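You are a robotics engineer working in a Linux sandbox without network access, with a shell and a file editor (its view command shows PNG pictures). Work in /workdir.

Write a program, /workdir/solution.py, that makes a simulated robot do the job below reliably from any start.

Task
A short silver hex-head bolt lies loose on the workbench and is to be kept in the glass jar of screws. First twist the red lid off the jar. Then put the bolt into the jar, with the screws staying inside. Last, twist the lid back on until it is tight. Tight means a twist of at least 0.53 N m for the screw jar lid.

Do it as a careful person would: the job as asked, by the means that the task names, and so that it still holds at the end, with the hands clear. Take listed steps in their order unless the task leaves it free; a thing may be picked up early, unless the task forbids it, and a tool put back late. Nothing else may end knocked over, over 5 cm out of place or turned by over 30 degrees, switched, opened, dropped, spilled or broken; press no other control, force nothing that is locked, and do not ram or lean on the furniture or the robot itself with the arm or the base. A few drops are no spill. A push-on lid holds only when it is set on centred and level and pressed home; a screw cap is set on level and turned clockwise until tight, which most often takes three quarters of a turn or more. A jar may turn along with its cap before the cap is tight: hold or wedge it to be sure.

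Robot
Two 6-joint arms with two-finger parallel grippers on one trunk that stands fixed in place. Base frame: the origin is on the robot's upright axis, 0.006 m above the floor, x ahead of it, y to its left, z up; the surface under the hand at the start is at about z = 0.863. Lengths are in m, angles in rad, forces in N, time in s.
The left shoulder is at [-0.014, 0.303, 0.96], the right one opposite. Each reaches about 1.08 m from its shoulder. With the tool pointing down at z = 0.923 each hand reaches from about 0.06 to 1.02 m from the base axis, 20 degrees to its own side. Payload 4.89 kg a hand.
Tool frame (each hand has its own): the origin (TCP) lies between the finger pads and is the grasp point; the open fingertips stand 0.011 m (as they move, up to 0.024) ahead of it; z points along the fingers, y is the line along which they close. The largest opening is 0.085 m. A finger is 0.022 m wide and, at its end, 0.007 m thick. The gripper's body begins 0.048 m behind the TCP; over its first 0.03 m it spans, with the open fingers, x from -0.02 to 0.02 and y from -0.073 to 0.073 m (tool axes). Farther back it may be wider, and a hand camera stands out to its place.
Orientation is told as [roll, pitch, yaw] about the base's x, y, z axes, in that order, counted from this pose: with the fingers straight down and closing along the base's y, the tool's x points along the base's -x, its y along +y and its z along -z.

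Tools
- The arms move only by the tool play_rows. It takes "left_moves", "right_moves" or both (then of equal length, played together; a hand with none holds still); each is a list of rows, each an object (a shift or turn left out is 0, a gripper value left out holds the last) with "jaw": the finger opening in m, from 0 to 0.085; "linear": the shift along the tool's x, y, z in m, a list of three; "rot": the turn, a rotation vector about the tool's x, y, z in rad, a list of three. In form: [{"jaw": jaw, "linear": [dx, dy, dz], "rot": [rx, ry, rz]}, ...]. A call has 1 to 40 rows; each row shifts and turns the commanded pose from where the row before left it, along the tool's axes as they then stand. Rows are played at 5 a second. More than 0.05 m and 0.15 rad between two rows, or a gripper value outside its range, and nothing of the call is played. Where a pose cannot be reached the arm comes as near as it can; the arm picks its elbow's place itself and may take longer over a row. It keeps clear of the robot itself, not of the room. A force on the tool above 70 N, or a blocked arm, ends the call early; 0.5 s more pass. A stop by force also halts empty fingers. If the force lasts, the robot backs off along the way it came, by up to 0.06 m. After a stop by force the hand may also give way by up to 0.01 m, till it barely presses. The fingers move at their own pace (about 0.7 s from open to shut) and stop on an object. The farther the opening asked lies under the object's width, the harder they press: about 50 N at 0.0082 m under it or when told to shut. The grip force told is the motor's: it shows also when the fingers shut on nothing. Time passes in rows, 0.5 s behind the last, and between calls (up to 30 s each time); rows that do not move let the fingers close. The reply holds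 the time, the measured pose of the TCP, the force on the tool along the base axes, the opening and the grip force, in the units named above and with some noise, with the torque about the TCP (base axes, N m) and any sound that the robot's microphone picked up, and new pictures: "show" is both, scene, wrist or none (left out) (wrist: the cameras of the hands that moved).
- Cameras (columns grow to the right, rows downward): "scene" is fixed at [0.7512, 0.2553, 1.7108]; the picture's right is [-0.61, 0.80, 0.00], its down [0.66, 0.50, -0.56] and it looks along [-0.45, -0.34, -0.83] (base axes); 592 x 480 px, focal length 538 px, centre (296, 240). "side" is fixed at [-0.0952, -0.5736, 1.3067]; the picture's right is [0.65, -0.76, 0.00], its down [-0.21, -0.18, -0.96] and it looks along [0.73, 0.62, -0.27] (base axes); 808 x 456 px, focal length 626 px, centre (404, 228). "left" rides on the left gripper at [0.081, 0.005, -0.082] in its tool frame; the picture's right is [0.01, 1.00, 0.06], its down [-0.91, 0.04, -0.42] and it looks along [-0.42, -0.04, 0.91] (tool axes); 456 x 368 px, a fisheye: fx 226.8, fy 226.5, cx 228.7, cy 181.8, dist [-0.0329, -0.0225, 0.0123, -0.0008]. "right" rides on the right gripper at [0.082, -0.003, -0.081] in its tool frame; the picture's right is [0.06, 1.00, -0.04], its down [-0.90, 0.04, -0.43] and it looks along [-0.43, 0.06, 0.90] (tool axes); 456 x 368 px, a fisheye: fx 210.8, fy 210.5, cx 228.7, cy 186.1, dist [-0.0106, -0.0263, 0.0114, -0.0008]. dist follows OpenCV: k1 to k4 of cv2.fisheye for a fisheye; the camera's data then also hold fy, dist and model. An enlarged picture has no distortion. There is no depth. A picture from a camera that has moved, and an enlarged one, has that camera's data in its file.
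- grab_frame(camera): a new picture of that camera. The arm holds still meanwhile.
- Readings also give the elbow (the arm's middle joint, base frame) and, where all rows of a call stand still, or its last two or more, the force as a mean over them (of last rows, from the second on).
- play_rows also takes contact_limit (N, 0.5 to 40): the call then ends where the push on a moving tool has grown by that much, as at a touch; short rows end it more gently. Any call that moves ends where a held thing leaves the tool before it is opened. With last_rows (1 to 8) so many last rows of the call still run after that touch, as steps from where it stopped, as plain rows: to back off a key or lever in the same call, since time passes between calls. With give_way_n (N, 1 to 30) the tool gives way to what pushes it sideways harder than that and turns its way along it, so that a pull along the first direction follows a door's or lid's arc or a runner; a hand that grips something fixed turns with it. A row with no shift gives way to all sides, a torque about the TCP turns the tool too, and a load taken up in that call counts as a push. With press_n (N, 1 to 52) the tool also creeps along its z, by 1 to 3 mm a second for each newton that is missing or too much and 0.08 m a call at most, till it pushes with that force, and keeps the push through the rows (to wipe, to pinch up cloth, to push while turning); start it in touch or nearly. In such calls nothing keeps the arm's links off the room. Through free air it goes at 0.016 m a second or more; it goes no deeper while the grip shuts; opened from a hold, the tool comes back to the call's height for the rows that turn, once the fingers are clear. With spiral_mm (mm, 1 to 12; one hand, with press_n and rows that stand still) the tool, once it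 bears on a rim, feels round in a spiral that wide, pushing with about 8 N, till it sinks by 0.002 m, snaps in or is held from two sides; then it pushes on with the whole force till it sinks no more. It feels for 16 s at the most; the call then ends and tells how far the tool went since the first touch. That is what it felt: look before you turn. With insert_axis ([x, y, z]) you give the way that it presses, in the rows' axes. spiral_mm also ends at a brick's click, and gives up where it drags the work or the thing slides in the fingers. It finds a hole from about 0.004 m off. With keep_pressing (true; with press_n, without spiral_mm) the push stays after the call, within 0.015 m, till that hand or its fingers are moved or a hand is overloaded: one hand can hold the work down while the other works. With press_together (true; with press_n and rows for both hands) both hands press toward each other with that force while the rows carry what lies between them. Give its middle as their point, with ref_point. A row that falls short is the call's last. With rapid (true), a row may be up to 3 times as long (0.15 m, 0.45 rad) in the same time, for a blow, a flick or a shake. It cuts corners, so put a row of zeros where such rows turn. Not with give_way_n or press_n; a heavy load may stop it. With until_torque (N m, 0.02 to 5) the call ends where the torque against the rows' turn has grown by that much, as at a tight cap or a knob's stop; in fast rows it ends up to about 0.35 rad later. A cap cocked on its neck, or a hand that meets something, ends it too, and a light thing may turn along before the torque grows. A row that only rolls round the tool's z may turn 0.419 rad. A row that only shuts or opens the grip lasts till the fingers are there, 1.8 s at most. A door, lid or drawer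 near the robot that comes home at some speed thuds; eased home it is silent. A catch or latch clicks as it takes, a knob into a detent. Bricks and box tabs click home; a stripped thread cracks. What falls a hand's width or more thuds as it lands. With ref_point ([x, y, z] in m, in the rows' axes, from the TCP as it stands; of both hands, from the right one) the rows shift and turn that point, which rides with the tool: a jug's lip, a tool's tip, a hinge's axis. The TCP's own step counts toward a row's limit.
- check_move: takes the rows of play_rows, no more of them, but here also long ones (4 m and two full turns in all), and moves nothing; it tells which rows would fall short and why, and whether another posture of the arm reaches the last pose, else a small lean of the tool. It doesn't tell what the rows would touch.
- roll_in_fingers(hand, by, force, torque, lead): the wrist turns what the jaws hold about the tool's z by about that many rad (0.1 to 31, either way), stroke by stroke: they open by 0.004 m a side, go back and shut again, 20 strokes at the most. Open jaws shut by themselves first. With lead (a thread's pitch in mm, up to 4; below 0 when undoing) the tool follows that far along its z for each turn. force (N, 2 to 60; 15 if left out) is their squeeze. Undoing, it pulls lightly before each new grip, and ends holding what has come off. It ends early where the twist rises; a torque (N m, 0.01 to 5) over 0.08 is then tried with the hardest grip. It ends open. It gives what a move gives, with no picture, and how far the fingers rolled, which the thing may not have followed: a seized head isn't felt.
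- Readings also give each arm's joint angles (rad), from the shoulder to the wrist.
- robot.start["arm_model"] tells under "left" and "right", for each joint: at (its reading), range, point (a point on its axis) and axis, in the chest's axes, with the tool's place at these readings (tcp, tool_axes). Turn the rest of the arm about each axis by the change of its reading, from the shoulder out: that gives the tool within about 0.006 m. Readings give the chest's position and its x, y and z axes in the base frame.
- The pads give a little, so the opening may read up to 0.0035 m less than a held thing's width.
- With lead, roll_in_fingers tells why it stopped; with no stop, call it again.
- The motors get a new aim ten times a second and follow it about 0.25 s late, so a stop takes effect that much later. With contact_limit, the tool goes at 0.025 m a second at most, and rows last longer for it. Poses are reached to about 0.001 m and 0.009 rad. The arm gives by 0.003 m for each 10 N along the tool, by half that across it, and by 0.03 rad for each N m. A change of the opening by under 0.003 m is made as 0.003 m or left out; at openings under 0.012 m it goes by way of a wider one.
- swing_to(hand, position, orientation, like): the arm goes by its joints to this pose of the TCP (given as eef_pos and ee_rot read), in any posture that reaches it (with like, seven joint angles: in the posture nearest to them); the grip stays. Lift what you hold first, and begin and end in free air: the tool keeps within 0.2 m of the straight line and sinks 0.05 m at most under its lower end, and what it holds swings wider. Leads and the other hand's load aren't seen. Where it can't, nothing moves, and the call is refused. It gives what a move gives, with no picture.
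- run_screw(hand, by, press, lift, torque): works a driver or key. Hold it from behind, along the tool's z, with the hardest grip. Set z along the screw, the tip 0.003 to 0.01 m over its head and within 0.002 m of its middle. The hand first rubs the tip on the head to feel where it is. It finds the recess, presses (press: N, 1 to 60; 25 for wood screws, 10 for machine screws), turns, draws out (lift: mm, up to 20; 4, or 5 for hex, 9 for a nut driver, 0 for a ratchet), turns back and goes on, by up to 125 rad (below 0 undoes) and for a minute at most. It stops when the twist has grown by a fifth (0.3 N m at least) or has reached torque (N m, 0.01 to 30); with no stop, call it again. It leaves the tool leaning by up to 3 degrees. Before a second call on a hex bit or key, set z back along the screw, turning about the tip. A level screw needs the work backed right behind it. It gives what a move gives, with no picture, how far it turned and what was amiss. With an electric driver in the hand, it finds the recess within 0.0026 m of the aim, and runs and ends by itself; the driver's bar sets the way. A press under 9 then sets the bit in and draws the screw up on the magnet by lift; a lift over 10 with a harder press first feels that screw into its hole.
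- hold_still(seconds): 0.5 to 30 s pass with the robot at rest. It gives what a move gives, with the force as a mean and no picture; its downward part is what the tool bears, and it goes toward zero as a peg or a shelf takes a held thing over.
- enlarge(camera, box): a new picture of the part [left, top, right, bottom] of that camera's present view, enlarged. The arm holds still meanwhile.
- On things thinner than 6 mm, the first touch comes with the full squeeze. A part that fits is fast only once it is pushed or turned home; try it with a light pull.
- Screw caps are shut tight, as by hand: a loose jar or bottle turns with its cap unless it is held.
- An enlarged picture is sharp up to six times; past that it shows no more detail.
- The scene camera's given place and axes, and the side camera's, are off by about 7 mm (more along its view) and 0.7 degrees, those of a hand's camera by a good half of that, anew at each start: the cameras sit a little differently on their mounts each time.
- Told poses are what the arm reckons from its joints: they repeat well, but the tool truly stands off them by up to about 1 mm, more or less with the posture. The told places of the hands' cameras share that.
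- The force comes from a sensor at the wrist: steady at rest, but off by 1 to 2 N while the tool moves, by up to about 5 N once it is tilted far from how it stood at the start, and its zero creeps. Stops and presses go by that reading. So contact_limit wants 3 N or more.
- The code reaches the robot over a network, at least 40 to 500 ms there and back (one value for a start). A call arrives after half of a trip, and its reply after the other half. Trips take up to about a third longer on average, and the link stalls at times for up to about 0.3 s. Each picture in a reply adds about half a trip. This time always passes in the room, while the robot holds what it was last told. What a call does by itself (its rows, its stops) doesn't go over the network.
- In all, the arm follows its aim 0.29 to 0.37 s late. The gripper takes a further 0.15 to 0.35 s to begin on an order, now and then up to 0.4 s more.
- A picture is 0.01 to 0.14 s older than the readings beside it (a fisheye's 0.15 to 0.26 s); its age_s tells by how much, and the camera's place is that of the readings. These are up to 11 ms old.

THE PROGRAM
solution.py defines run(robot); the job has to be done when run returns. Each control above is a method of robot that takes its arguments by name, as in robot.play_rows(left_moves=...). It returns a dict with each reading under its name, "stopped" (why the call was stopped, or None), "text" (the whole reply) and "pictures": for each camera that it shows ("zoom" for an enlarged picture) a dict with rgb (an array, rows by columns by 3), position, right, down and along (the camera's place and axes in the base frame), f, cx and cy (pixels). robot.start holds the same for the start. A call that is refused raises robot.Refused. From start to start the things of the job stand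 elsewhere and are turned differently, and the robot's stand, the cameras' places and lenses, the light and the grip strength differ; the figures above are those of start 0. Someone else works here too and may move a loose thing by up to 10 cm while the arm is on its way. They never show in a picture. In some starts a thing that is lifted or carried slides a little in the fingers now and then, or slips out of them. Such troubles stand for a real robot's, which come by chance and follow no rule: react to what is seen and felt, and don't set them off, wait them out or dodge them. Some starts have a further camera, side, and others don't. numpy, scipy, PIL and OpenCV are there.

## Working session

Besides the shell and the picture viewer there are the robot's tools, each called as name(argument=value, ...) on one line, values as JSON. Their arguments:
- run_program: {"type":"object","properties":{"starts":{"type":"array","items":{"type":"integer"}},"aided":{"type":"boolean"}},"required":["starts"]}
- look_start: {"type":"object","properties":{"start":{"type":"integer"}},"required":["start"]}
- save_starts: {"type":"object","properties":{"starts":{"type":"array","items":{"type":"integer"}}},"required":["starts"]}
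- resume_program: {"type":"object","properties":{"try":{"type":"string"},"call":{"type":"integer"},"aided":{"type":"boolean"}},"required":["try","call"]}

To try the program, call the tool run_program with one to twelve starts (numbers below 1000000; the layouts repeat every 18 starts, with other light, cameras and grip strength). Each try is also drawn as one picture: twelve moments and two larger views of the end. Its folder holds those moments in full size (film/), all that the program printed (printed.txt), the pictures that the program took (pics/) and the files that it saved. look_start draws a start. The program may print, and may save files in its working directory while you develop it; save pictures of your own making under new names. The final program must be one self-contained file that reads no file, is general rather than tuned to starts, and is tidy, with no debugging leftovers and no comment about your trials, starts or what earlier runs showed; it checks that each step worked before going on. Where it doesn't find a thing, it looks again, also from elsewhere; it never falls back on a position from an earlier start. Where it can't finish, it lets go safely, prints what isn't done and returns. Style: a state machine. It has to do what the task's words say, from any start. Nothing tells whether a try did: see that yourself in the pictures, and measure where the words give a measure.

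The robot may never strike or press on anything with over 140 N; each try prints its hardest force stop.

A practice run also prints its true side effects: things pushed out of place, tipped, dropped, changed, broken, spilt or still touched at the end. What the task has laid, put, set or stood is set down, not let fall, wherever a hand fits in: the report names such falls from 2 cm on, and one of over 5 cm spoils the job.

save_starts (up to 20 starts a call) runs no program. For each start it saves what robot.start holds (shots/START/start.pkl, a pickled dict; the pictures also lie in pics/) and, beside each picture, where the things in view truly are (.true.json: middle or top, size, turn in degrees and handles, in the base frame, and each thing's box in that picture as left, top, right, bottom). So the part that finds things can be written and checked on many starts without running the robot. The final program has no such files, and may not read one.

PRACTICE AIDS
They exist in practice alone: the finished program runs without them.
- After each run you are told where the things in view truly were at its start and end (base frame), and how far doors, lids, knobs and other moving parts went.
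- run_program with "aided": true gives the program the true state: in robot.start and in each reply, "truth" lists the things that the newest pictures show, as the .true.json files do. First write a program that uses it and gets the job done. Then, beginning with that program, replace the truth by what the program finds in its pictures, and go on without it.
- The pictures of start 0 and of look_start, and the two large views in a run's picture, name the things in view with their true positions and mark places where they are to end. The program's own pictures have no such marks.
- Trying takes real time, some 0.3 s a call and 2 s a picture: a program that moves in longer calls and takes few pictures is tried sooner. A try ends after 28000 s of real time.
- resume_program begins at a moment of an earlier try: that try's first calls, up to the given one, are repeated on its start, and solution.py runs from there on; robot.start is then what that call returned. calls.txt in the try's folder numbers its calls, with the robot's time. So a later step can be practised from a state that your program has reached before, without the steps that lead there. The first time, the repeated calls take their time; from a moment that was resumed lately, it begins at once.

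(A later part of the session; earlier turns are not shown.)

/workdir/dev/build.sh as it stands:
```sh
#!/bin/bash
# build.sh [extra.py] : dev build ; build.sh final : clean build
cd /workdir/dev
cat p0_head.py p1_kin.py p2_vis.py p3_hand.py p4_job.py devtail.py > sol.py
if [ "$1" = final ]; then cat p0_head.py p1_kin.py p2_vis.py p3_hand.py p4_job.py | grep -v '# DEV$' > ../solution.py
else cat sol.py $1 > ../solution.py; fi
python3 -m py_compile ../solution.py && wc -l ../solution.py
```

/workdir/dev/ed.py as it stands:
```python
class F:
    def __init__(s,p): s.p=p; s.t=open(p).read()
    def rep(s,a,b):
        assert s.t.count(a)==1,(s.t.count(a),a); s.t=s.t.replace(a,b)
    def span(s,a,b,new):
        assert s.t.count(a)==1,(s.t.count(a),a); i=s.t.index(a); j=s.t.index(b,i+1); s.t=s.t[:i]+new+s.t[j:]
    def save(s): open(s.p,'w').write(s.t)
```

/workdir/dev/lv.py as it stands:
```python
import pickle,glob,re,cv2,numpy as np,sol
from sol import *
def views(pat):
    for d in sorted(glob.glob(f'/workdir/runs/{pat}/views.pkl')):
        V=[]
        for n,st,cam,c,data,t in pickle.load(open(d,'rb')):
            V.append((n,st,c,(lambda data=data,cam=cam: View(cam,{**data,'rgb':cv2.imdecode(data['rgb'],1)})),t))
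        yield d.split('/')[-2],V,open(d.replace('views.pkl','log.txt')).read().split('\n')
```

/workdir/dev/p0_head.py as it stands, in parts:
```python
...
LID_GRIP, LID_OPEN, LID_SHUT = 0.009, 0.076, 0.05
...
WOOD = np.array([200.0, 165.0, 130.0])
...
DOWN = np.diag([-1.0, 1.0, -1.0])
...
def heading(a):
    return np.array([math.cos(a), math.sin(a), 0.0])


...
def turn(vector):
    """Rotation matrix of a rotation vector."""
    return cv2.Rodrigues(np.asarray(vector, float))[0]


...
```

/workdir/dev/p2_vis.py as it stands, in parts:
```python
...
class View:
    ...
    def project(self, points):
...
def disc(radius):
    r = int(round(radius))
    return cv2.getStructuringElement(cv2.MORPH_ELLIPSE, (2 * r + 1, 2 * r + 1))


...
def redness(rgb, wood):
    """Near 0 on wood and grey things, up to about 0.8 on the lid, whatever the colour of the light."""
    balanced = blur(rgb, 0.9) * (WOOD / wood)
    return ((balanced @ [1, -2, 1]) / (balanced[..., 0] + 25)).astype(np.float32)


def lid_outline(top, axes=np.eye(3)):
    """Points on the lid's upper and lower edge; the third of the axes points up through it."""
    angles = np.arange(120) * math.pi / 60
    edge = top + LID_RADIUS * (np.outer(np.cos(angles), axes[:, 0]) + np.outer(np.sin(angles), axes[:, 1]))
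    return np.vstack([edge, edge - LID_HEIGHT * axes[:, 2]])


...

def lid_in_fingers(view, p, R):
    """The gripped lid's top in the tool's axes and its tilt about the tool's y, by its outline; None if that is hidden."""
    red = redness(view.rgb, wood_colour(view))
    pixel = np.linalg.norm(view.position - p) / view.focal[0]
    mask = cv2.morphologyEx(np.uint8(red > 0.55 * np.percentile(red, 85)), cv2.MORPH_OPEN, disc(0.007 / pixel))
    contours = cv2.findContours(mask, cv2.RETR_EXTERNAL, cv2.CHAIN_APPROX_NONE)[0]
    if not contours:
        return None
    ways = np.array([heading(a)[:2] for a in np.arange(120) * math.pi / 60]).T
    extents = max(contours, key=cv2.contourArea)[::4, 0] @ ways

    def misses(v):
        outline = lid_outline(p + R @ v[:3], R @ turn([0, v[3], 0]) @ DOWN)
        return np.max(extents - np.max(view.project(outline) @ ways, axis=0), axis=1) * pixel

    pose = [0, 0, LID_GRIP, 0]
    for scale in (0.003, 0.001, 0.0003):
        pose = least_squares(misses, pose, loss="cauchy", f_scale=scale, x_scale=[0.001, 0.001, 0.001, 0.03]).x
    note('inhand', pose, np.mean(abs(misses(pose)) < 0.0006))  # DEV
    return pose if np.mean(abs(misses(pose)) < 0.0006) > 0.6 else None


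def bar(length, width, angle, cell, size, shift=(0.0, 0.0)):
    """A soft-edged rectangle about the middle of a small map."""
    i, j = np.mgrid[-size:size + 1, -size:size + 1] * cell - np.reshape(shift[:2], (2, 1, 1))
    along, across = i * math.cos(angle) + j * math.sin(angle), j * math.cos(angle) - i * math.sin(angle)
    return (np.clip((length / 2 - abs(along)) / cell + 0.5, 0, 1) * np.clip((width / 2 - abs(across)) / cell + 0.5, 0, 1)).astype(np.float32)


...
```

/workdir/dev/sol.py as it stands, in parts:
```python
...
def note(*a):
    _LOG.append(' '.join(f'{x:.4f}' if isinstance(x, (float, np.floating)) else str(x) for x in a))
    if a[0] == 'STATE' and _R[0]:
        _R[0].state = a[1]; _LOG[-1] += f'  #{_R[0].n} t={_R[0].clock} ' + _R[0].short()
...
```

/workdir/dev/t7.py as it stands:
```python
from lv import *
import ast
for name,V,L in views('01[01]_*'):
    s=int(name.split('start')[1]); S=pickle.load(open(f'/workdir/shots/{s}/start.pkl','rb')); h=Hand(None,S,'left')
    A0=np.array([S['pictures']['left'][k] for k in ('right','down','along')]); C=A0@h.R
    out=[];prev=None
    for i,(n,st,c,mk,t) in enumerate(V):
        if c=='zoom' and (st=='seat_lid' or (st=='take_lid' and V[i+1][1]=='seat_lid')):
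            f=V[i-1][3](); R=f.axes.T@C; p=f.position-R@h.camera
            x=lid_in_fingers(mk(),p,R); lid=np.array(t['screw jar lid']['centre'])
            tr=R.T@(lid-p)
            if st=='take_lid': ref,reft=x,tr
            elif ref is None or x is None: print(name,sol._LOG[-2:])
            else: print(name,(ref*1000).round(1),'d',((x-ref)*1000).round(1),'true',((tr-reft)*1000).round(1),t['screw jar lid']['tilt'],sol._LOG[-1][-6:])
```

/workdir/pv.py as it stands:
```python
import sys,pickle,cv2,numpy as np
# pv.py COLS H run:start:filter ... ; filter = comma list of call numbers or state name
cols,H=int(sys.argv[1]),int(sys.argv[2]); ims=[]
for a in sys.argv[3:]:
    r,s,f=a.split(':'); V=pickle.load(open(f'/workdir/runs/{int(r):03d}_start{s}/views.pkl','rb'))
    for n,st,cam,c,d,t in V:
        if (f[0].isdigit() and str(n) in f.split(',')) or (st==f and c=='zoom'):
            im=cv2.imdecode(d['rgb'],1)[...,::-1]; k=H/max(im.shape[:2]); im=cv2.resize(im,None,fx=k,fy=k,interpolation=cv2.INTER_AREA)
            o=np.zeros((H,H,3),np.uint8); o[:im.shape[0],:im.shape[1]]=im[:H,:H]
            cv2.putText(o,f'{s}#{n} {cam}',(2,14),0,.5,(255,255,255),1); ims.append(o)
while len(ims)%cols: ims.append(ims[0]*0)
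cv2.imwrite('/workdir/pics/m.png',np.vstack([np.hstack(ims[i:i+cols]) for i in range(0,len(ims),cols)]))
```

```bash
cd /workdir && python3 sm.py 13; ./lg 13 18 | head -8; ./lg 13 18 v | grep '^  \.' | tail -8 | cut -c1-110;  grep -h '^twist' runs/013*/log.txt | awk '$3>8' | sed -E 's/ +/ /g; s/ 0\./ ./g' | cut -c1-250;  python3 pv.py 6 240 13:18:survey 13:18:1,2,3 13:19:insert_bolt 13:21:insert_bolt 13:23:insert_bolt 13:15:insert_bolt 13:13:insert_bolt 13:2:insert_bolt
```

```text
2 sv mj hj un pk lk lb tb in lk tl se ti fi  tw ['1.16 7 4.79'] seat [12.0, 3.0] slid [[0, 0, -2, -24]] add ['0.98'] !EXTRA #93 {'the left tool went since the first touch': [-0.0007, 0.0003, -0.0088]}  3 (left hand): it sank an t 271.4 OK
7 sv mj hj un pk lk lb tb in lk tl se ti fi  tw ['1.10 6 4.77'] seat [12.9, 4.3] slid [] add ['1.18'] !EXTRA #94 {'the left tool went since the first touch': [0.0006, -0.0009, -0.0083]}  3 (left hand): it sank an t 236.2 OK
13 sv mj hj un pk lk lb tb in lk tl se ti fi  tw ['1.06 14 4.89'] seat [9.7, 0.3] slid [[-1, 0, -1, -42]] add ['1.09'] jarMOVED0.15@28 lidMOVED0.15@28 !EXTRA #97 {'the left tool went since the first touch': [-0.0009, 0.0024, 0.0002]} None t 310.8 OK
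14 sv mj hj un pk lk lb RL lb tb in lk tl se ti fi  tw ['1.06 6 4.77'] seat [2.7] slid [[0, 0, -5, 8]] add ['0.75'] t 272.8 OK
15 sv mj hj un pk lk lb RL lb tb in lk tl se ti fi  tw ['1.18 22 4.75'] seat [1.9] slid [] add ['1.07'] t 310.1 OK
16 sv mj hj un pk lk lb tb in lk tl se ti fi  tw ['1.14 6 4.77'] seat [5.1] slid [] add ['0.94'] t 263.6 OK
17 sv mj hj un pk lk lb RL lb tb in lk tl se ti fi  tw ['1.10 6 4.75'] seat [3.3] slid [] add ['0.83'] t 266.2 OK
18 sv mj hj un pk lk lb lb lk lb RL lb  tw [] seat [] slid [] add [] jarMOVED0.05@75 jarMOVED0.05@92 t 166.4 While letting go: the right arm didn't get where it was sent
Stopped b
19 sv mj hj un pk lk lb tb in lk tl se ti fi  tw ['1.10 6 4.76'] seat [2.7] slid [] add ['0.85'] t 237.0 OK
20 sv mj hj un pk lk lb tb in lk tl se ti fi  tw ['1.06 7 4.80'] seat [4.6] slid [] add ['1.04'] t 257.8 OK
21 sv mj hj un pk lk lb RL lb tb in lk tl se ti fi  tw ['1.18 6 4.76'] seat [3.7] slid [[0, 0, 1, -39]] add ['1.00'] t 293.6 OK
23 sv mj hj un pk lk lb RL lb tb in lk tl se ti fi  tw ['1.01 23 4.77'] seat [3.0] slid [] add ['1.10'] t 349.6 OK
STATE survey #0 t=0 bolt[.499,.186,.871]y39t0 lid[.506,-.189,.957]y-164t0
boltfit .6103 1.0000 .5816
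boltfit .6936 1.0000 .8179
survey [ .5005 -.1973 .868 ] [ .3728 -.2467 .873 nan] right .3840 [ .9988 -.05 ]
STATE measure_jar #7 t=6.6 bolt[.499,.186,.871]y39t0 lid[.506,-.189,.957]y-164t0
measured fit_circle [ .5044 -.1935 .97 ]
measured fit_circle [ .5023 -.1874 .97 ]
measured fit_circle [ .5113 -.1863 .97 ]
  .88 150.3 r n3 [.5017,.1881,.9049] q6 .082 w.0261 g.1 f[-.3,-.5,.3] tz.01 J[.458,-.18,.912]y-165t0 bolt[.499
  .89 151.5 r n3 [.5014,.1882,.9348] q6 .082 w.0261 g.0 f[-.1,-.6,-.3] tz-.02 J[.458,-.18,.912]y-165t0 bolt[.4
  .90 153.4 r n6 [.5666,.2362,1.0122] q6 .052 w.0261 g.0 f[-.3,-.7,.1] tz.01 J[.458,-.18,.912]y-165t0 bolt[.49
  .91 158.3 r n21 [.3585,-.4502,1.2172] q6 -.571 w.0261 g.0 f[.2,-.3,-.3] tz.01 J[.458,-.18,.912]y-165t0 bolt[
  .92 160.9 l n10 [.5049,-.1886,.9232] q6 .012 w.0694 g55.8 f[-.9,-1.1,1.3] tz.18 J[.506,-.189,.912]y-165t0 bo
  .93 162.6 l n3 [.5049,-.1886,.9233] q6 .012 w.085 g.0 f[-.3,-1.3,.8] tz.19 J[.506,-.189,.912]y-165t0 bolt[.4
  .94 164.4 l n6 [.4466,-.1516,.9235] q6 .014 w.085 g.1 f[.4,-2.3,.5] tz.26 J[.506,-.189,.912]y-165t0 bolt[.49
  .95 166.4 l n7 [.4452,-.1515,1.1132] q6 .014 w.085 g.1 f[-.1,-1.4,.1] tz.17 J[.506,-.189,.912]y-165t0 bolt[.
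twist 1.0600 14 4.8940 [0. .47 .44 .74 .9 .67 .71 .44 .57 .41 .54 .66 .88 1.06]
twist 1.1800 22 4.7580 [0. .18 .23 .24 .25 .27 .28 .28 .3 .31 .34 .33 .34 .34 .32 .32 .25 .34 .4 .71 .93 1.18]
twist 1.0100 23 4.7720 [0. .1 .25 .27 .27 .28 .29 .31 .29 .3 .34 .36 .36 .37 .29 .36 .35 .35 .36 .59 .78 .97 1.01]
```

View /workdir/pics/m.png

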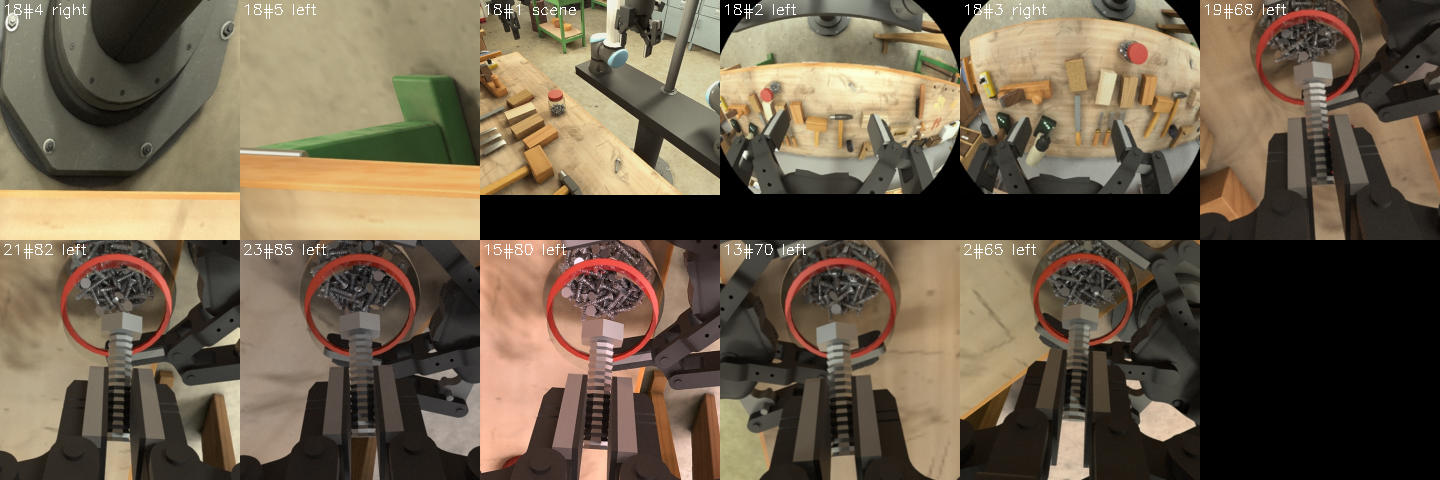

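```bash
cd /workdir && f(){ sed -E 's/stopped in row ([0-9]+)[^J]*/STOP\1 /; s/ +/ /g'; }; ./lg 13 18 v | sed -n '/^slide/,$p' | grep -v boltfit | f | sed -E 's/J\[[^]]*\][^ ]*//; s/ lid.*//' | head -22; ./lg 13 13 v | grep -E '^  \.(26|27|28) ' | f | sed -E 's/bolt\[[^]]*\][^ ]*//'; ./lg 13 13 v | sed -n '/STATE take_lid/,/STATE tighten/p' | f | sed -E 's/bolt\[[^]]*\][^ ]*//' | tail -15;  grep -h inhand runs/013_start{21,14,2,16}/log.txt
```

```text
slide [-.0492 .0087 . ]
 .75 127.9 l n10 [.4569,-.1794,.9232] q6 .014 w.0694 g55.5 f[.6,-1.1,1.0] tz.17  bolt[.499,.186,.871]y39t0
STATE look_into_jar #75 t=127.9  bolt[.499,.186,.871]y39t0
 .76 131.4 r n14 [.4618,-.0957,1.069] q6 -1.15 w.076 g.0 f[-.2,-.9,.1] tz.0  bolt[.499,.186,.871]y39t0
measured fit_circle [ .4579 -.1805 .9482]
STATE locate_bolt #78 t=131.4  bolt[.499,.186,.871]y39t0
 .79 134.6 r n11 [.5654,.2365,.9884] q6 .051 w.076 g.2 f[-.5,-.7,-.1] tz.01  bolt[.499,.186,.871]y39t0
measured fit_bolt [.4986 .1855 .8682 .6791]
STATE relay_bolt #81 t=134.6  bolt[.499,.186,.871]y39t0
 .82 137.9 r n3 [.5654,.2363,.9886] q6 .049 w.0257 g.1 f[-.7,-.6,.2] tz.01  bolt[.499,.186,.871]y39t0
 .83 139.8 r n5 [.5015,.188,.9379] q6 .082 w.0257 g.1 f[.0,.2,.4] tz-.02  bolt[.499,.186,.871]y39t0
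 .84 142.2 r n9 [.5013,.188,.9035] q6 .082 w.0257 g.0 f[-.2,-.6,.5] tz.01  bolt[.499,.186,.871]y39t0
 .85 146.0 r n16 [.5013,.1881,.9036] q6 .082 w.0257 g.1 f[-.2,-.5,.3] tz.02  bolt[.499,.186,.871]y39t0
pinch [ . . -.008]
 .86 146.8 r n1 [.5017,.1881,.9049] q6 .082 w.0257 g.0 f[-.2,-.5,.3] tz.02  bolt[.499,.186,.871]y39t0
 .87 148.5 r n3 [.5017,.1881,.9049] q6 .082 w.0 g45.2 f[-.4,-.6,.2] tz.01  bolt[.499,.186,.871]y39t0
 .88 150.3 r n3 [.5017,.1881,.9049] q6 .082 w.0261 g.1 f[-.3,-.5,.3] tz.01  bolt[.499,.186,.871]y39t0
 .89 151.5 r n3 [.5014,.1882,.9348] q6 .082 w.0261 g.0 f[-.1,-.6,-.3] tz-.02  bolt[.499,.186,.871]y39t0
STATE locate_bolt #89 t=151.5  bolt[.499,.186,.871]y39t0
 .90 153.4 r n6 [.5666,.2362,1.0122] q6 .052 w.0261 g.0 f[-.3,-.7,.1] tz.01  bolt[.499,.186,.871]y39t0
 .91 158.3 r n21 [.3585,-.4502,1.2172] q6 -.571 w.0261 g.0 f[.2,-.3,-.3] tz.01  bolt[.499,.186,.871]y39t0
slide [ .0492 -.0087 -. ]
 .26 47.7 r n18 [.6185,-.3412,.9284] q6 -.03 w.0851 g.0 f[4.5,-1.8,3.7] tz.31 J[.619,-.341,.918]y129t0  lid[.619,-.341,.963]y129t0
 .27 49.5 r n3 [.6184,-.3412,.9284] q6 -.04 w.0713 g48.7 f[4.8,-2.1,3.7] tz.33 J[.619,-.341,.918]y129t0  lid[.619,-.341,.963]y129t0
 .28 56.6 r n30 [.5447,-.2123,.9283] q6 -.014 w.0713 g47.4 f[6.7,-4.1,8.2] tz.27 J[.546,-.212,.918]y129t0  lid[.546,-.212,.963]y129t0
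 .90 192.7 l n2 [.5519,-.0971,.9124] q6 -1.644 w.0605 g42.1 f[-.3,.7,-.1] tz-.05 J[.545,-.211,.918]y128t0  lid[.552,-.097,.896]y-107t0
STATE seat_lid #90 t=192.7 J[.545,-.211,.918]y128t0  lid[.552,-.097,.896]y-107t0
 .91 201.6 l n40 [.5446,-.2116,1.0203] q6 2.838 w.0599 g41.0 f[.0,.0,-.1] tz-.01 J[.545,-.211,.918]y128t0  lid[.545,-.212,1.008]y145t1
 .92 202.8 l n2 [.5446,-.2116,1.0203] q6 2.836 w.0599 g41.1 f[.4,.4,.0] tz-.01 J[.545,-.211,.918]y128t0  lid[.545,-.212,1.008]y145t1
inhand [-.0008 -.0002 .0009 -.0028] .9101
slid [-.0007 -.0004 -.0014 -.0424]
 .95 204.6 l n3 [.545,-.2113,1.0021] q6 2.834 w.0599 g41.7 f[.4,-.3,.4] tz-.01 J[.545,-.211,.918]y128t0  lid[.545,-.212,.99]y145t2
 .96 208.0 l n21 [.545,-.2112,.9878] q6 2.834 w.0599 g41.4 f[-.2,-.3,1.2] tz-.03 TOUCH14 J[.545,-.211,.918]y128t0  lid[.545,-.212,.975]y145t2
seat .0097
 .97 226.0 l n3 [.5441,-.2084,.9784] q6 2.836 w.0599 g41.1 f[2.1,-8.8,5.8] tz-.01 J[.545,-.21,.918]y128t1  lid[.544,-.209,.966]y146t1
 !EXTRA #97 {'the left tool went since the first touch': [-.0009,.0024,.0002]} None
seat .0003
 .98 228.6 l n3 [.5445,-.209,.9781] q6 2.838 w.076 g.0 f[.1,.3,.1] tz-.03 J[.545,-.211,.918]y128t0  lid[.545,-.211,.966]y146t0
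 .99 229.8 l n2 [.5432,-.2051,.9784] q6 2.829 w.076 g.1 f[-.2,.0,.1] tz-.02 J[.545,-.211,.918]y128t0  lid[.545,-.211,.966]y146t0
STATE tighten #99 t=229.8 J[.545,-.211,.918]y128t0  lid[.545,-.211,.966]y146t0
inhand [-0.0016 -0.0004  0.0103  0.0451] 0.9050
inhand [-0.0016 -0.0006  0.0114  0.0065] 0.9153
inhand [-0.0011 -0.0016  0.005   0.0103] 0.8967
inhand [-0.001  -0.0012 -0.0002  0.0185] 0.8646
inhand [-0.0002 -0.0007  0.0194  0.0759] 0.7963
inhand [-0.     -0.0007  0.0173  0.0523] 0.9818
inhand [-0.0021 -0.0009  0.0187  0.0288] 0.7746
inhand [-0.0018 -0.0009  0.0173  0.0497] 0.7849
```

```bash
cd /workdir/dev && python3 - <<'E'
from ed import F
f=F('p2_vis.py')
f.span('def lid_in_fingers','def bar(length','''def lid_in_fingers(view, p, R):
    """The gripped lid's top in the tool's axes and its tilt about the tool's y, by its outline; None if that is hidden."""
    red = redness(view.rgb, WOOD)
    pixel = np.linalg.norm(view.position - p) / view.focal[0]
    mask = cv2.morphologyEx(np.uint8(red > 0.55 * np.percentile(red, 88)), cv2.MORPH_OPEN, disc(0.007 / pixel))
    contours = cv2.findContours(mask, cv2.RETR_EXTERNAL, cv2.CHAIN_APPROX_NONE)[0]
    if not contours:
        return None
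    rough = max(contours, key=cv2.contourArea)[::4, 0]
    spokes = rough[:, None] + (rough - rough.mean(0))[:, None] * np.linspace(-0.1, 0.1, 61)[:, None]
    drops = -np.gradient(map_coordinates(red, [spokes[..., 1], spokes[..., 0]], order=3, mode="nearest"), axis=1)
    ways = np.array([heading(a)[:2] for a in np.arange(120) * math.pi / 60]).T
    extents = spokes[np.arange(len(rough)), np.argmax(drops, axis=1)] @ ways

    def misses(v):
        outline = lid_outline(p + R @ v[:3], R @ turn([0, v[3], 0]) @ DOWN)
        return np.max(extents - np.max(view.project(outline) @ ways, axis=0), axis=1) * pixel

    pose = [0, 0, LID_GRIP, 0]
    for scale in (0.003, 0.001, 0.0003):
        pose = least_squares(misses, pose, loss="cauchy", f_scale=scale, x_scale=[0.001, 0.001, 0.001, 0.03]).x
    note('inhand', pose, np.mean(abs(misses(pose)) < 0.0006))  # DEV
    return pose if np.mean(abs(misses(pose)) < 0.0006) > 0.6 else None


''')
f.save()
E
./build.sh; sed -i "s/views('01\[01\]_\*')/views(sys.argv[1])/; s/import ast/import sys/; s/side='left'//" t7.py; sed -i "s/else: print(name,(ref.*/else: print(name[9:],(ref*1000)[2:].round(0),'d',((x-ref)*1000)[[0,2,3]].round(1),'true',((tr-reft)*1000)[[0,2]].round(1),t['screw jar lid']['tilt'],sol._LOG[-1][-5:-2])/" t7.py; python3 t7.py '01[013]_*' | sed -E 's/ +/ /g'
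```

```text
1394 ../solution.py
0 [ 7. -3.] d [ 0.6 -0.6 2.8] true [0.7 0.1] 0 .86
1 [2. 6.] d [ 0.6 -4.4 14.8] true [-0.3 -3.4] 1 .84
10 [13. 7.] d [ 0.2 -0.2 1.4] true [0.9 0.6] 1 .84
10 [12. 7.] d [ 0.5 -0.6 10.9] true [0.2 0.5] 0 .82
11 [10. 10.] d [ 0.4 -0.4 0.9] true [0.6 0.7] 0 .86
011_start12 ['inhand [-0.0359 0.0062 0.0216 0.4896] 0.2895', 'inhand [0.0018 0.0003 0.0073 0.0148] 0.8398']
3 [ 9. 37.] d [ 0.3 -0.2 1.8] true [0.6 0.6] 0 .82
4 [ 9. 17.] d [ 0.4 -0.8 20.8] true [0.2 0.1] 0 .77
4 [ 8. 16.] d [ 0.3 -0.3 5.4] true [0.4 0.2] 0 .76
011_start6 ['inhand [ 0.0074 -0.0012 0.0055 -0.032 ] 0.5735', 'inhand [ 0.0063 -0.001 0.005 0.0196] 0.8148']
8 [12. 7.] d [ 0.3 -0.2 -3.2] true [-0.1 -0. ] 0 .84
9 [13. 27.] d [ 0.3 -0.4 6.6] true [-0. 0.4] 0 .77
9 [12. 26.] d [ 0.2 -0.1 0.9] true [-0.1 0.3] 0 .77
13 [ 4. -1.] d [ -0.1 -3.1 -17.6] true [ 0.7 -3.9] 1 .79
14 [ 5. -3.] d [-0.2 -5.5 5.6] true [ 0.2 -6.4] 1 .84
15 [ 8. 18.] d [ 0.1 0.4 -15.4] true [0.1 0.7] 0 .83
16 [18. 17.] d [ 0.3 -0.5 7.1] true [-0.1 -0.3] 0 .80
17 [10. -9.] d [ 0.3 -0.4 2.5] true [0. 0.8] 0 .85
19 [15. -2.] d [ 0.3 -0.2 -3. ] true [-0.6 -0.2] 0 .86
2 [21. 16.] d [ 0.1 -2.2 -9.8] true [ 0.5 -2.1] 1 .83
20 [18. -0.] d [ 0.7 -0.9 8.8] true [-0. -0.2] 0 .83
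21 [11. 8.] d [ 0.1 0.3 -17.8] true [-0.5 0.1] 0 .88
23 [14. 10.] d [ 0.4 -0.1 -8.1] true [ 0.3 -0.1] 0 .83
7 [ 9. 15.] d [ 0.5 -0.8 10.8] true [-0. 0.1] 0 .80
```

```bash
cd /workdir && cat dev/build.sh 2>/dev/null || cat build.sh; ls dev runs; wc -l dev/p*.py; cat dev/p0_head.py dev/p3_hand.py
```

```text
#!/bin/bash
# build.sh [extra.py] : dev build ; build.sh final : clean build
cd /workdir/dev
cat p0_head.py p1_kin.py p2_vis.py p3_hand.py p4_job.py devtail.py > sol.py
if [ "$1" = final ]; then cat p0_head.py p1_kin.py p2_vis.py p3_hand.py p4_job.py | grep -v '# DEV$' > ../solution.py
else cat sol.py $1 > ../solution.py; fi
python3 -m py_compile ../solution.py && wc -l ../solution.py
dev:
arm0.py
build.sh
devtail.py
e1.py
e2.py
e3.py
ed.py
kin.py
lv.py
p0_head.py
p1_kin.py
p2_vis.py
p3_hand.py
p4_job.py
sol.py
t10.py
t2.py
t3.py
t4.py
t5.py
t6.py
t7.py
t7b.py
t8.py
t9.py
t_kin.py
vis.py

runs:
002_start0
003_start0
004_start0
005_start0
006_start0
009_start0
010_start0
011_start1
011_start10
011_start11
011_start12
011_start2
011_start3
011_start4
011_start5
011_start6
011_start7
011_start8
011_start9
012_start4
013_start13
013_start14
013_start15
013_start16
013_start17
013_start18
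013_start19
013_start2
013_start20
013_start21
013_start23
013_start7
   90 dev/p0_head.py
   64 dev/p1_kin.py
  351 dev/p2_vis.py
  148 dev/p3_hand.py
  698 dev/p4_job.py
 1351 total
"""Put the loose hex bolt into the jar of screws and screw the lid back on tight.

One hand, the holder, grips the jar from the side throughout. The other, the worker, twists the
lid off, sets it down, lowers the bolt into the jar at a slant, and twists the lid back on.
Lengths are in m, angles in rad, forces in N; places are in the base frame.
"""
import math
from collections import Counter

import cv2
import numpy as np
from scipy.ndimage import map_coordinates, maximum_filter1d
from scipy.optimize import least_squares, minimize
from scipy.spatial.distance import cdist
from scipy.spatial.transform import Rotation

# Nominal sizes of the things; heights count from the bench top.
BENCH_Z = 0.868
JAR_RADIUS, RING_TOP, SCREWS_TOP = 0.036, 0.085, 0.035
LID_TOP, LID_RADIUS, LID_HEIGHT = 0.102, 0.0305, 0.015
BOLT_LENGTH, SHANK, HEAD, HEAD_LENGTH = 0.047, 0.010, 0.017, 0.007
THREAD_LEAD = 0.004 / (2 * math.pi)
TIGHT, TIGHTEN_TO = 0.53, 1.0

# How the things are taken.
HOLD_HEIGHT, HOLD_DIP, HOLD_STANDOFF = 0.059, 0.05, 0.07
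LID_GRIP, LID_OPEN, LID_SHUT = 0.009, 0.076, 0.05
BOLT_OPEN, BOLT_LEAN = 0.026, 0.85
FINGERTIP, FINGER_HALF_WIDTH = 0.024, 0.011
LOOK_HEIGHT = 0.12

# The part of the bench that is searched, and a neutral colour for its wood.
AREA_MIDDLE, AREA_HALF = np.array([0.58, 0.0]), np.array([0.30, 0.62])
WOOD = np.array([200.0, 165.0, 130.0])

UP = np.array([0.0, 0.0, 1.0])
DOWN = np.diag([-1.0, 1.0, -1.0])


class Stuck(Exception):
    """The job can't be carried on."""


class Slipped(Exception):
    """What the worker carried has left its fingers."""


# ---------------------------------------------------------------- geometry

def unit(v):
    return np.asarray(v, float) / np.linalg.norm(v)


def wrap(a):
    return (a + math.pi) % (2 * math.pi) - math.pi


def heading(a):
    return np.array([math.cos(a), math.sin(a), 0.0])


def at_height(p, z):
    return np.array([p[0], p[1], z])


def apart(a, b):
    """Distance as seen from above."""
    return np.linalg.norm(np.asarray(a)[..., :2] - np.asarray(b)[..., :2], axis=-1)


def turn(vector):
    """Rotation matrix of a rotation vector."""
    return cv2.Rodrigues(np.asarray(vector, float))[0]


def turn_between(a, b):
    """Rotation vector, in the axes of a, that turns a into b."""
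    return Rotation.from_matrix(a.T @ b).as_rotvec()


def tool_axes(yaw, lean=0.0):
    """Fingers down, camera opposite to the heading yaw; the wrist then leans over toward that heading."""
    return turn(UP * yaw) @ turn([0, lean, 0]) @ DOWN


def gap_between(a, b):
    """Least distance between two sets of balls, each ball given as x, y, z, radius."""
    return np.min(cdist(a[:, :3], b[:, :3]) - a[:, 3:] - b[:, 3])


# ---------------------------------------------------------------- moving

class Hand:
    """One arm with its gripper and camera. It keeps track of the commanded pose, p and R."""

    def __init__(self, robot, readings, side):
        self.robot, self.readings, self.side = robot, readings, side
        self.outward = 1.0 if side == "left" else -1.0
        self.kinematics = Kinematics(readings["arm_model"][side], np.array(readings["chest position"]), readings["chest axes"])
        self.p, self.R = self.measured()
        self.camera = self.R.T @ (np.array(readings["pictures"][side]["position"]) - self.p)
        self.camera_error = np.zeros(3)
        self.calibrated = False
        self.flip = 1
        self.load, self.load_width = None, 0.0

    def read(self, name):
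        return np.array(self.readings[f"{self.side}_{name}"], float)

    def measured(self):
        return self.read("eef_pos"), Rotation.from_euler("xyz", self.read("ee_rot")).as_matrix() @ DOWN

    @property
    def joints(self):
        return self.read("joint angles")

    @property
    def width(self):
        return float(self.read("gripper_width"))

    def holds(self, width, tolerance):
        return abs(self.width - width) < tolerance and self.read("grasp_force") > 10

    def solve(self, p, R, flip=None):
        """Joint readings for a pose that keeps off the joints' ends and the singular postures, or None."""
        q = self.kinematics.inverse(p, R, flip or self.flip)
        if q is None or q[3] < 0.3 or abs(math.sin(q[5])) < 0.35:
            return None
        spare = np.delete(np.minimum(q - self.kinematics.range[:, 0], self.kinematics.range[:, 1] - q), 2)
        return q if spare.min() > 0.04 else None

    def balls(self, q, jaw):
        """The hand, what it carries and the arm as balls (x, y, z, radius)."""
        points, p, R = self.kinematics.forward(q)
        finger = np.array([[0, jaw / 2 + 0.005, 0.008, 0.012], [0, jaw / 2 + 0.008, -0.012, 0.014],
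                           [0, jaw / 2 + 0.016, -0.030, 0.018], [0, 0.15 * jaw + 0.04, -0.050, 0.017],
                           [0, 0.08 * jaw + 0.05, -0.070, 0.017], [0, 0.015, -0.068, 0.024]])
        body = [[-0.04, 0, -0.102, 0.026], [self.camera[0], 0, self.camera[2] - 0.016, 0.021],
                [0, 0, -0.12, 0.043], [0, 0, -0.16, 0.043], [0, 0, -0.20, 0.045], [0, 0, -0.25, 0.055]]
        load = {None: [], "lid": [[x, 0, 0.014, 0.02] for x in (-0.016, 0.016)], "bolt": [[0.01, 0, 0.04, 0.018]]}
        hand = np.array([*body, *finger, *(finger * [1, -1, 1, 1]), *load[self.load]])
        hand[:, :3] = p + hand[:, :3] @ R.T
        inboard = (points[1] - points[0]) * [1, 1, 0]
        links = [(points[4], points[5], 3, 0.058), (points[3], points[4], 9, 0.05), (points[3], points[3] + inboard, 3, 0.075),
                 (points[1], points[3] + inboard, 7, 0.065)]
        return np.vstack([hand] + [np.c_[np.linspace(a, b, n), np.full(n, radius)] for a, b, n, radius in links])

    def follow(self, poses, jaw=None, settle=0, **options):
        """Play one row for each pose. False if the robot ended the call early."""
        poses = list(poses) + [poses[-1]] * settle
        for first in range(0, len(poses), 40):
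            part = [(self.p, self.R)] + poses[first:first + 40]
            rows = [{"linear": (R.T @ (p1 - p)).tolist(), "rot": turn_between(R, R1).tolist()}
                    for (p, R), (p1, R1) in zip(part, part[1:])]
            if jaw is not None:
                rows[0]["jaw"] = float(jaw)
            reply = self.robot.play_rows(**{f"{self.side}_moves": rows}, **options)
            self.readings.update(reply)
            self.p, self.R = self.stopping_place(part, rows) if reply["stopped"] else part[-1]
            if self.load and not self.holds(self.load_width, 0.006):
                raise Slipped(self.load)
            if reply["stopped"]:
                return False
        return True

    def stopping_place(self, poses, rows):
        """After a stop the commanded pose lies on the rows' way, as far along as the tool got."""
        here, axes = self.measured()
        way = [(p + R @ row["linear"] * s, R @ turn(np.multiply(row["rot"], s)))
               for (p, R), row in zip(poses, rows) for s in np.linspace(0, 1, 11)]
        misses = [np.linalg.norm(p - here) + 0.1 * np.linalg.norm(R - axes) for p, R in way]
        return way[np.argmin(misses)] if min(misses) < 0.008 else (here, axes)

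    def line_to(self, p, R, step):
        rotation = turn_between(self.R, R)
        count = max(1, math.ceil(np.linalg.norm(p - self.p) / step), math.ceil(np.linalg.norm(rotation) / 0.14))
        return [(self.p + (p - self.p) * s, self.R @ turn(rotation * s)) for s in np.arange(1, count + 1) / count]

    def move(self, p, R=None, step=0.03, **options):
        return self.follow(self.line_to(p, self.R if R is None else R, step), **options)

    def feel(self, p, limit=4.0):
        """Move gently; False if something is in the way."""
        return self.move(p, step=0.004, contact_limit=limit)

    def touch_down(self, lowest):
        """Sink slowly until something is touched; False if nothing is down to that height."""
        return not self.move(at_height(self.p, lowest), step=0.0015, contact_limit=3.0)

    def feel_round(self):
        """Bearing lightly on a rim, feel round in a spiral for the place where the load sinks."""
        self.follow([(self.p, self.R)], settle=2, press_n=6.0, spiral_mm=6.0, insert_axis=(-UP @ self.R).tolist())
        self.p, self.R = self.measured()

    def rise(self, by, **options):
        return self.move(self.p + UP * by, step=0.015, **options)

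    def true_up(self):
        """At rest in free air, take out any difference between the commanded and the measured pose."""
        (p, R), (here, axes) = (self.p, self.R), self.measured()
        if np.linalg.norm(here - p) > 0.02:
            raise Stuck(f"the {self.side} arm didn't get where it was sent")
        if np.linalg.norm(here - p) > 0.001 or np.linalg.norm(turn_between(axes, R)) > 0.008:
            self.p, self.R = here, axes
            self.move(p, R, settle=2)

    def twist(self, angle, step, **options):
        """Turn clockwise about the tool's z, following the jar's thread."""
        parts = np.linspace(0, angle, math.ceil(abs(angle) / step) + 1)[1:]
        return self.follow([(self.p - UP * THREAD_LEAD * a, self.R @ turn([0, 0, a])) for a in parts], **options)

    def room_to_twist(self, sense, q=None):
        """How far the last joint lets the tool turn clockwise (sense 1) or the other way (sense -1)."""
        k = self.kinematics
        roll = (self.joints if q is None else q)[6]
        return k.range[6, 1] - roll if sense * (k.axis[6] @ k.tool[:, 2]) > 0 else roll - k.range[6, 0]

    def set_jaw(self, opening):
        self.load = None
        self.follow([(self.p, self.R)], jaw=opening, settle=2)

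    def carry(self, thing):
        self.load, self.load_width = thing, self.width

    def swing(self, p, R, flip):
        """Go to a pose by the joints, which can also turn the wrist over."""
        q = self.kinematics.inverse(p, R, flip)
        orientation = Rotation.from_matrix(R @ DOWN).as_euler("xyz").tolist()
        self.readings.update(self.robot.swing_to(hand=self.side, position=p.tolist(), orientation=orientation, like=q.tolist()))
        self.p, self.R, self.flip = p, R, flip
        self.follow([(p, R)])
        self.true_up()

    def picture(self):
        data = self.robot.grab_frame(camera=self.side)["pictures"][self.side]
        return View(self.side, data, self.R @ self.camera_error)
```

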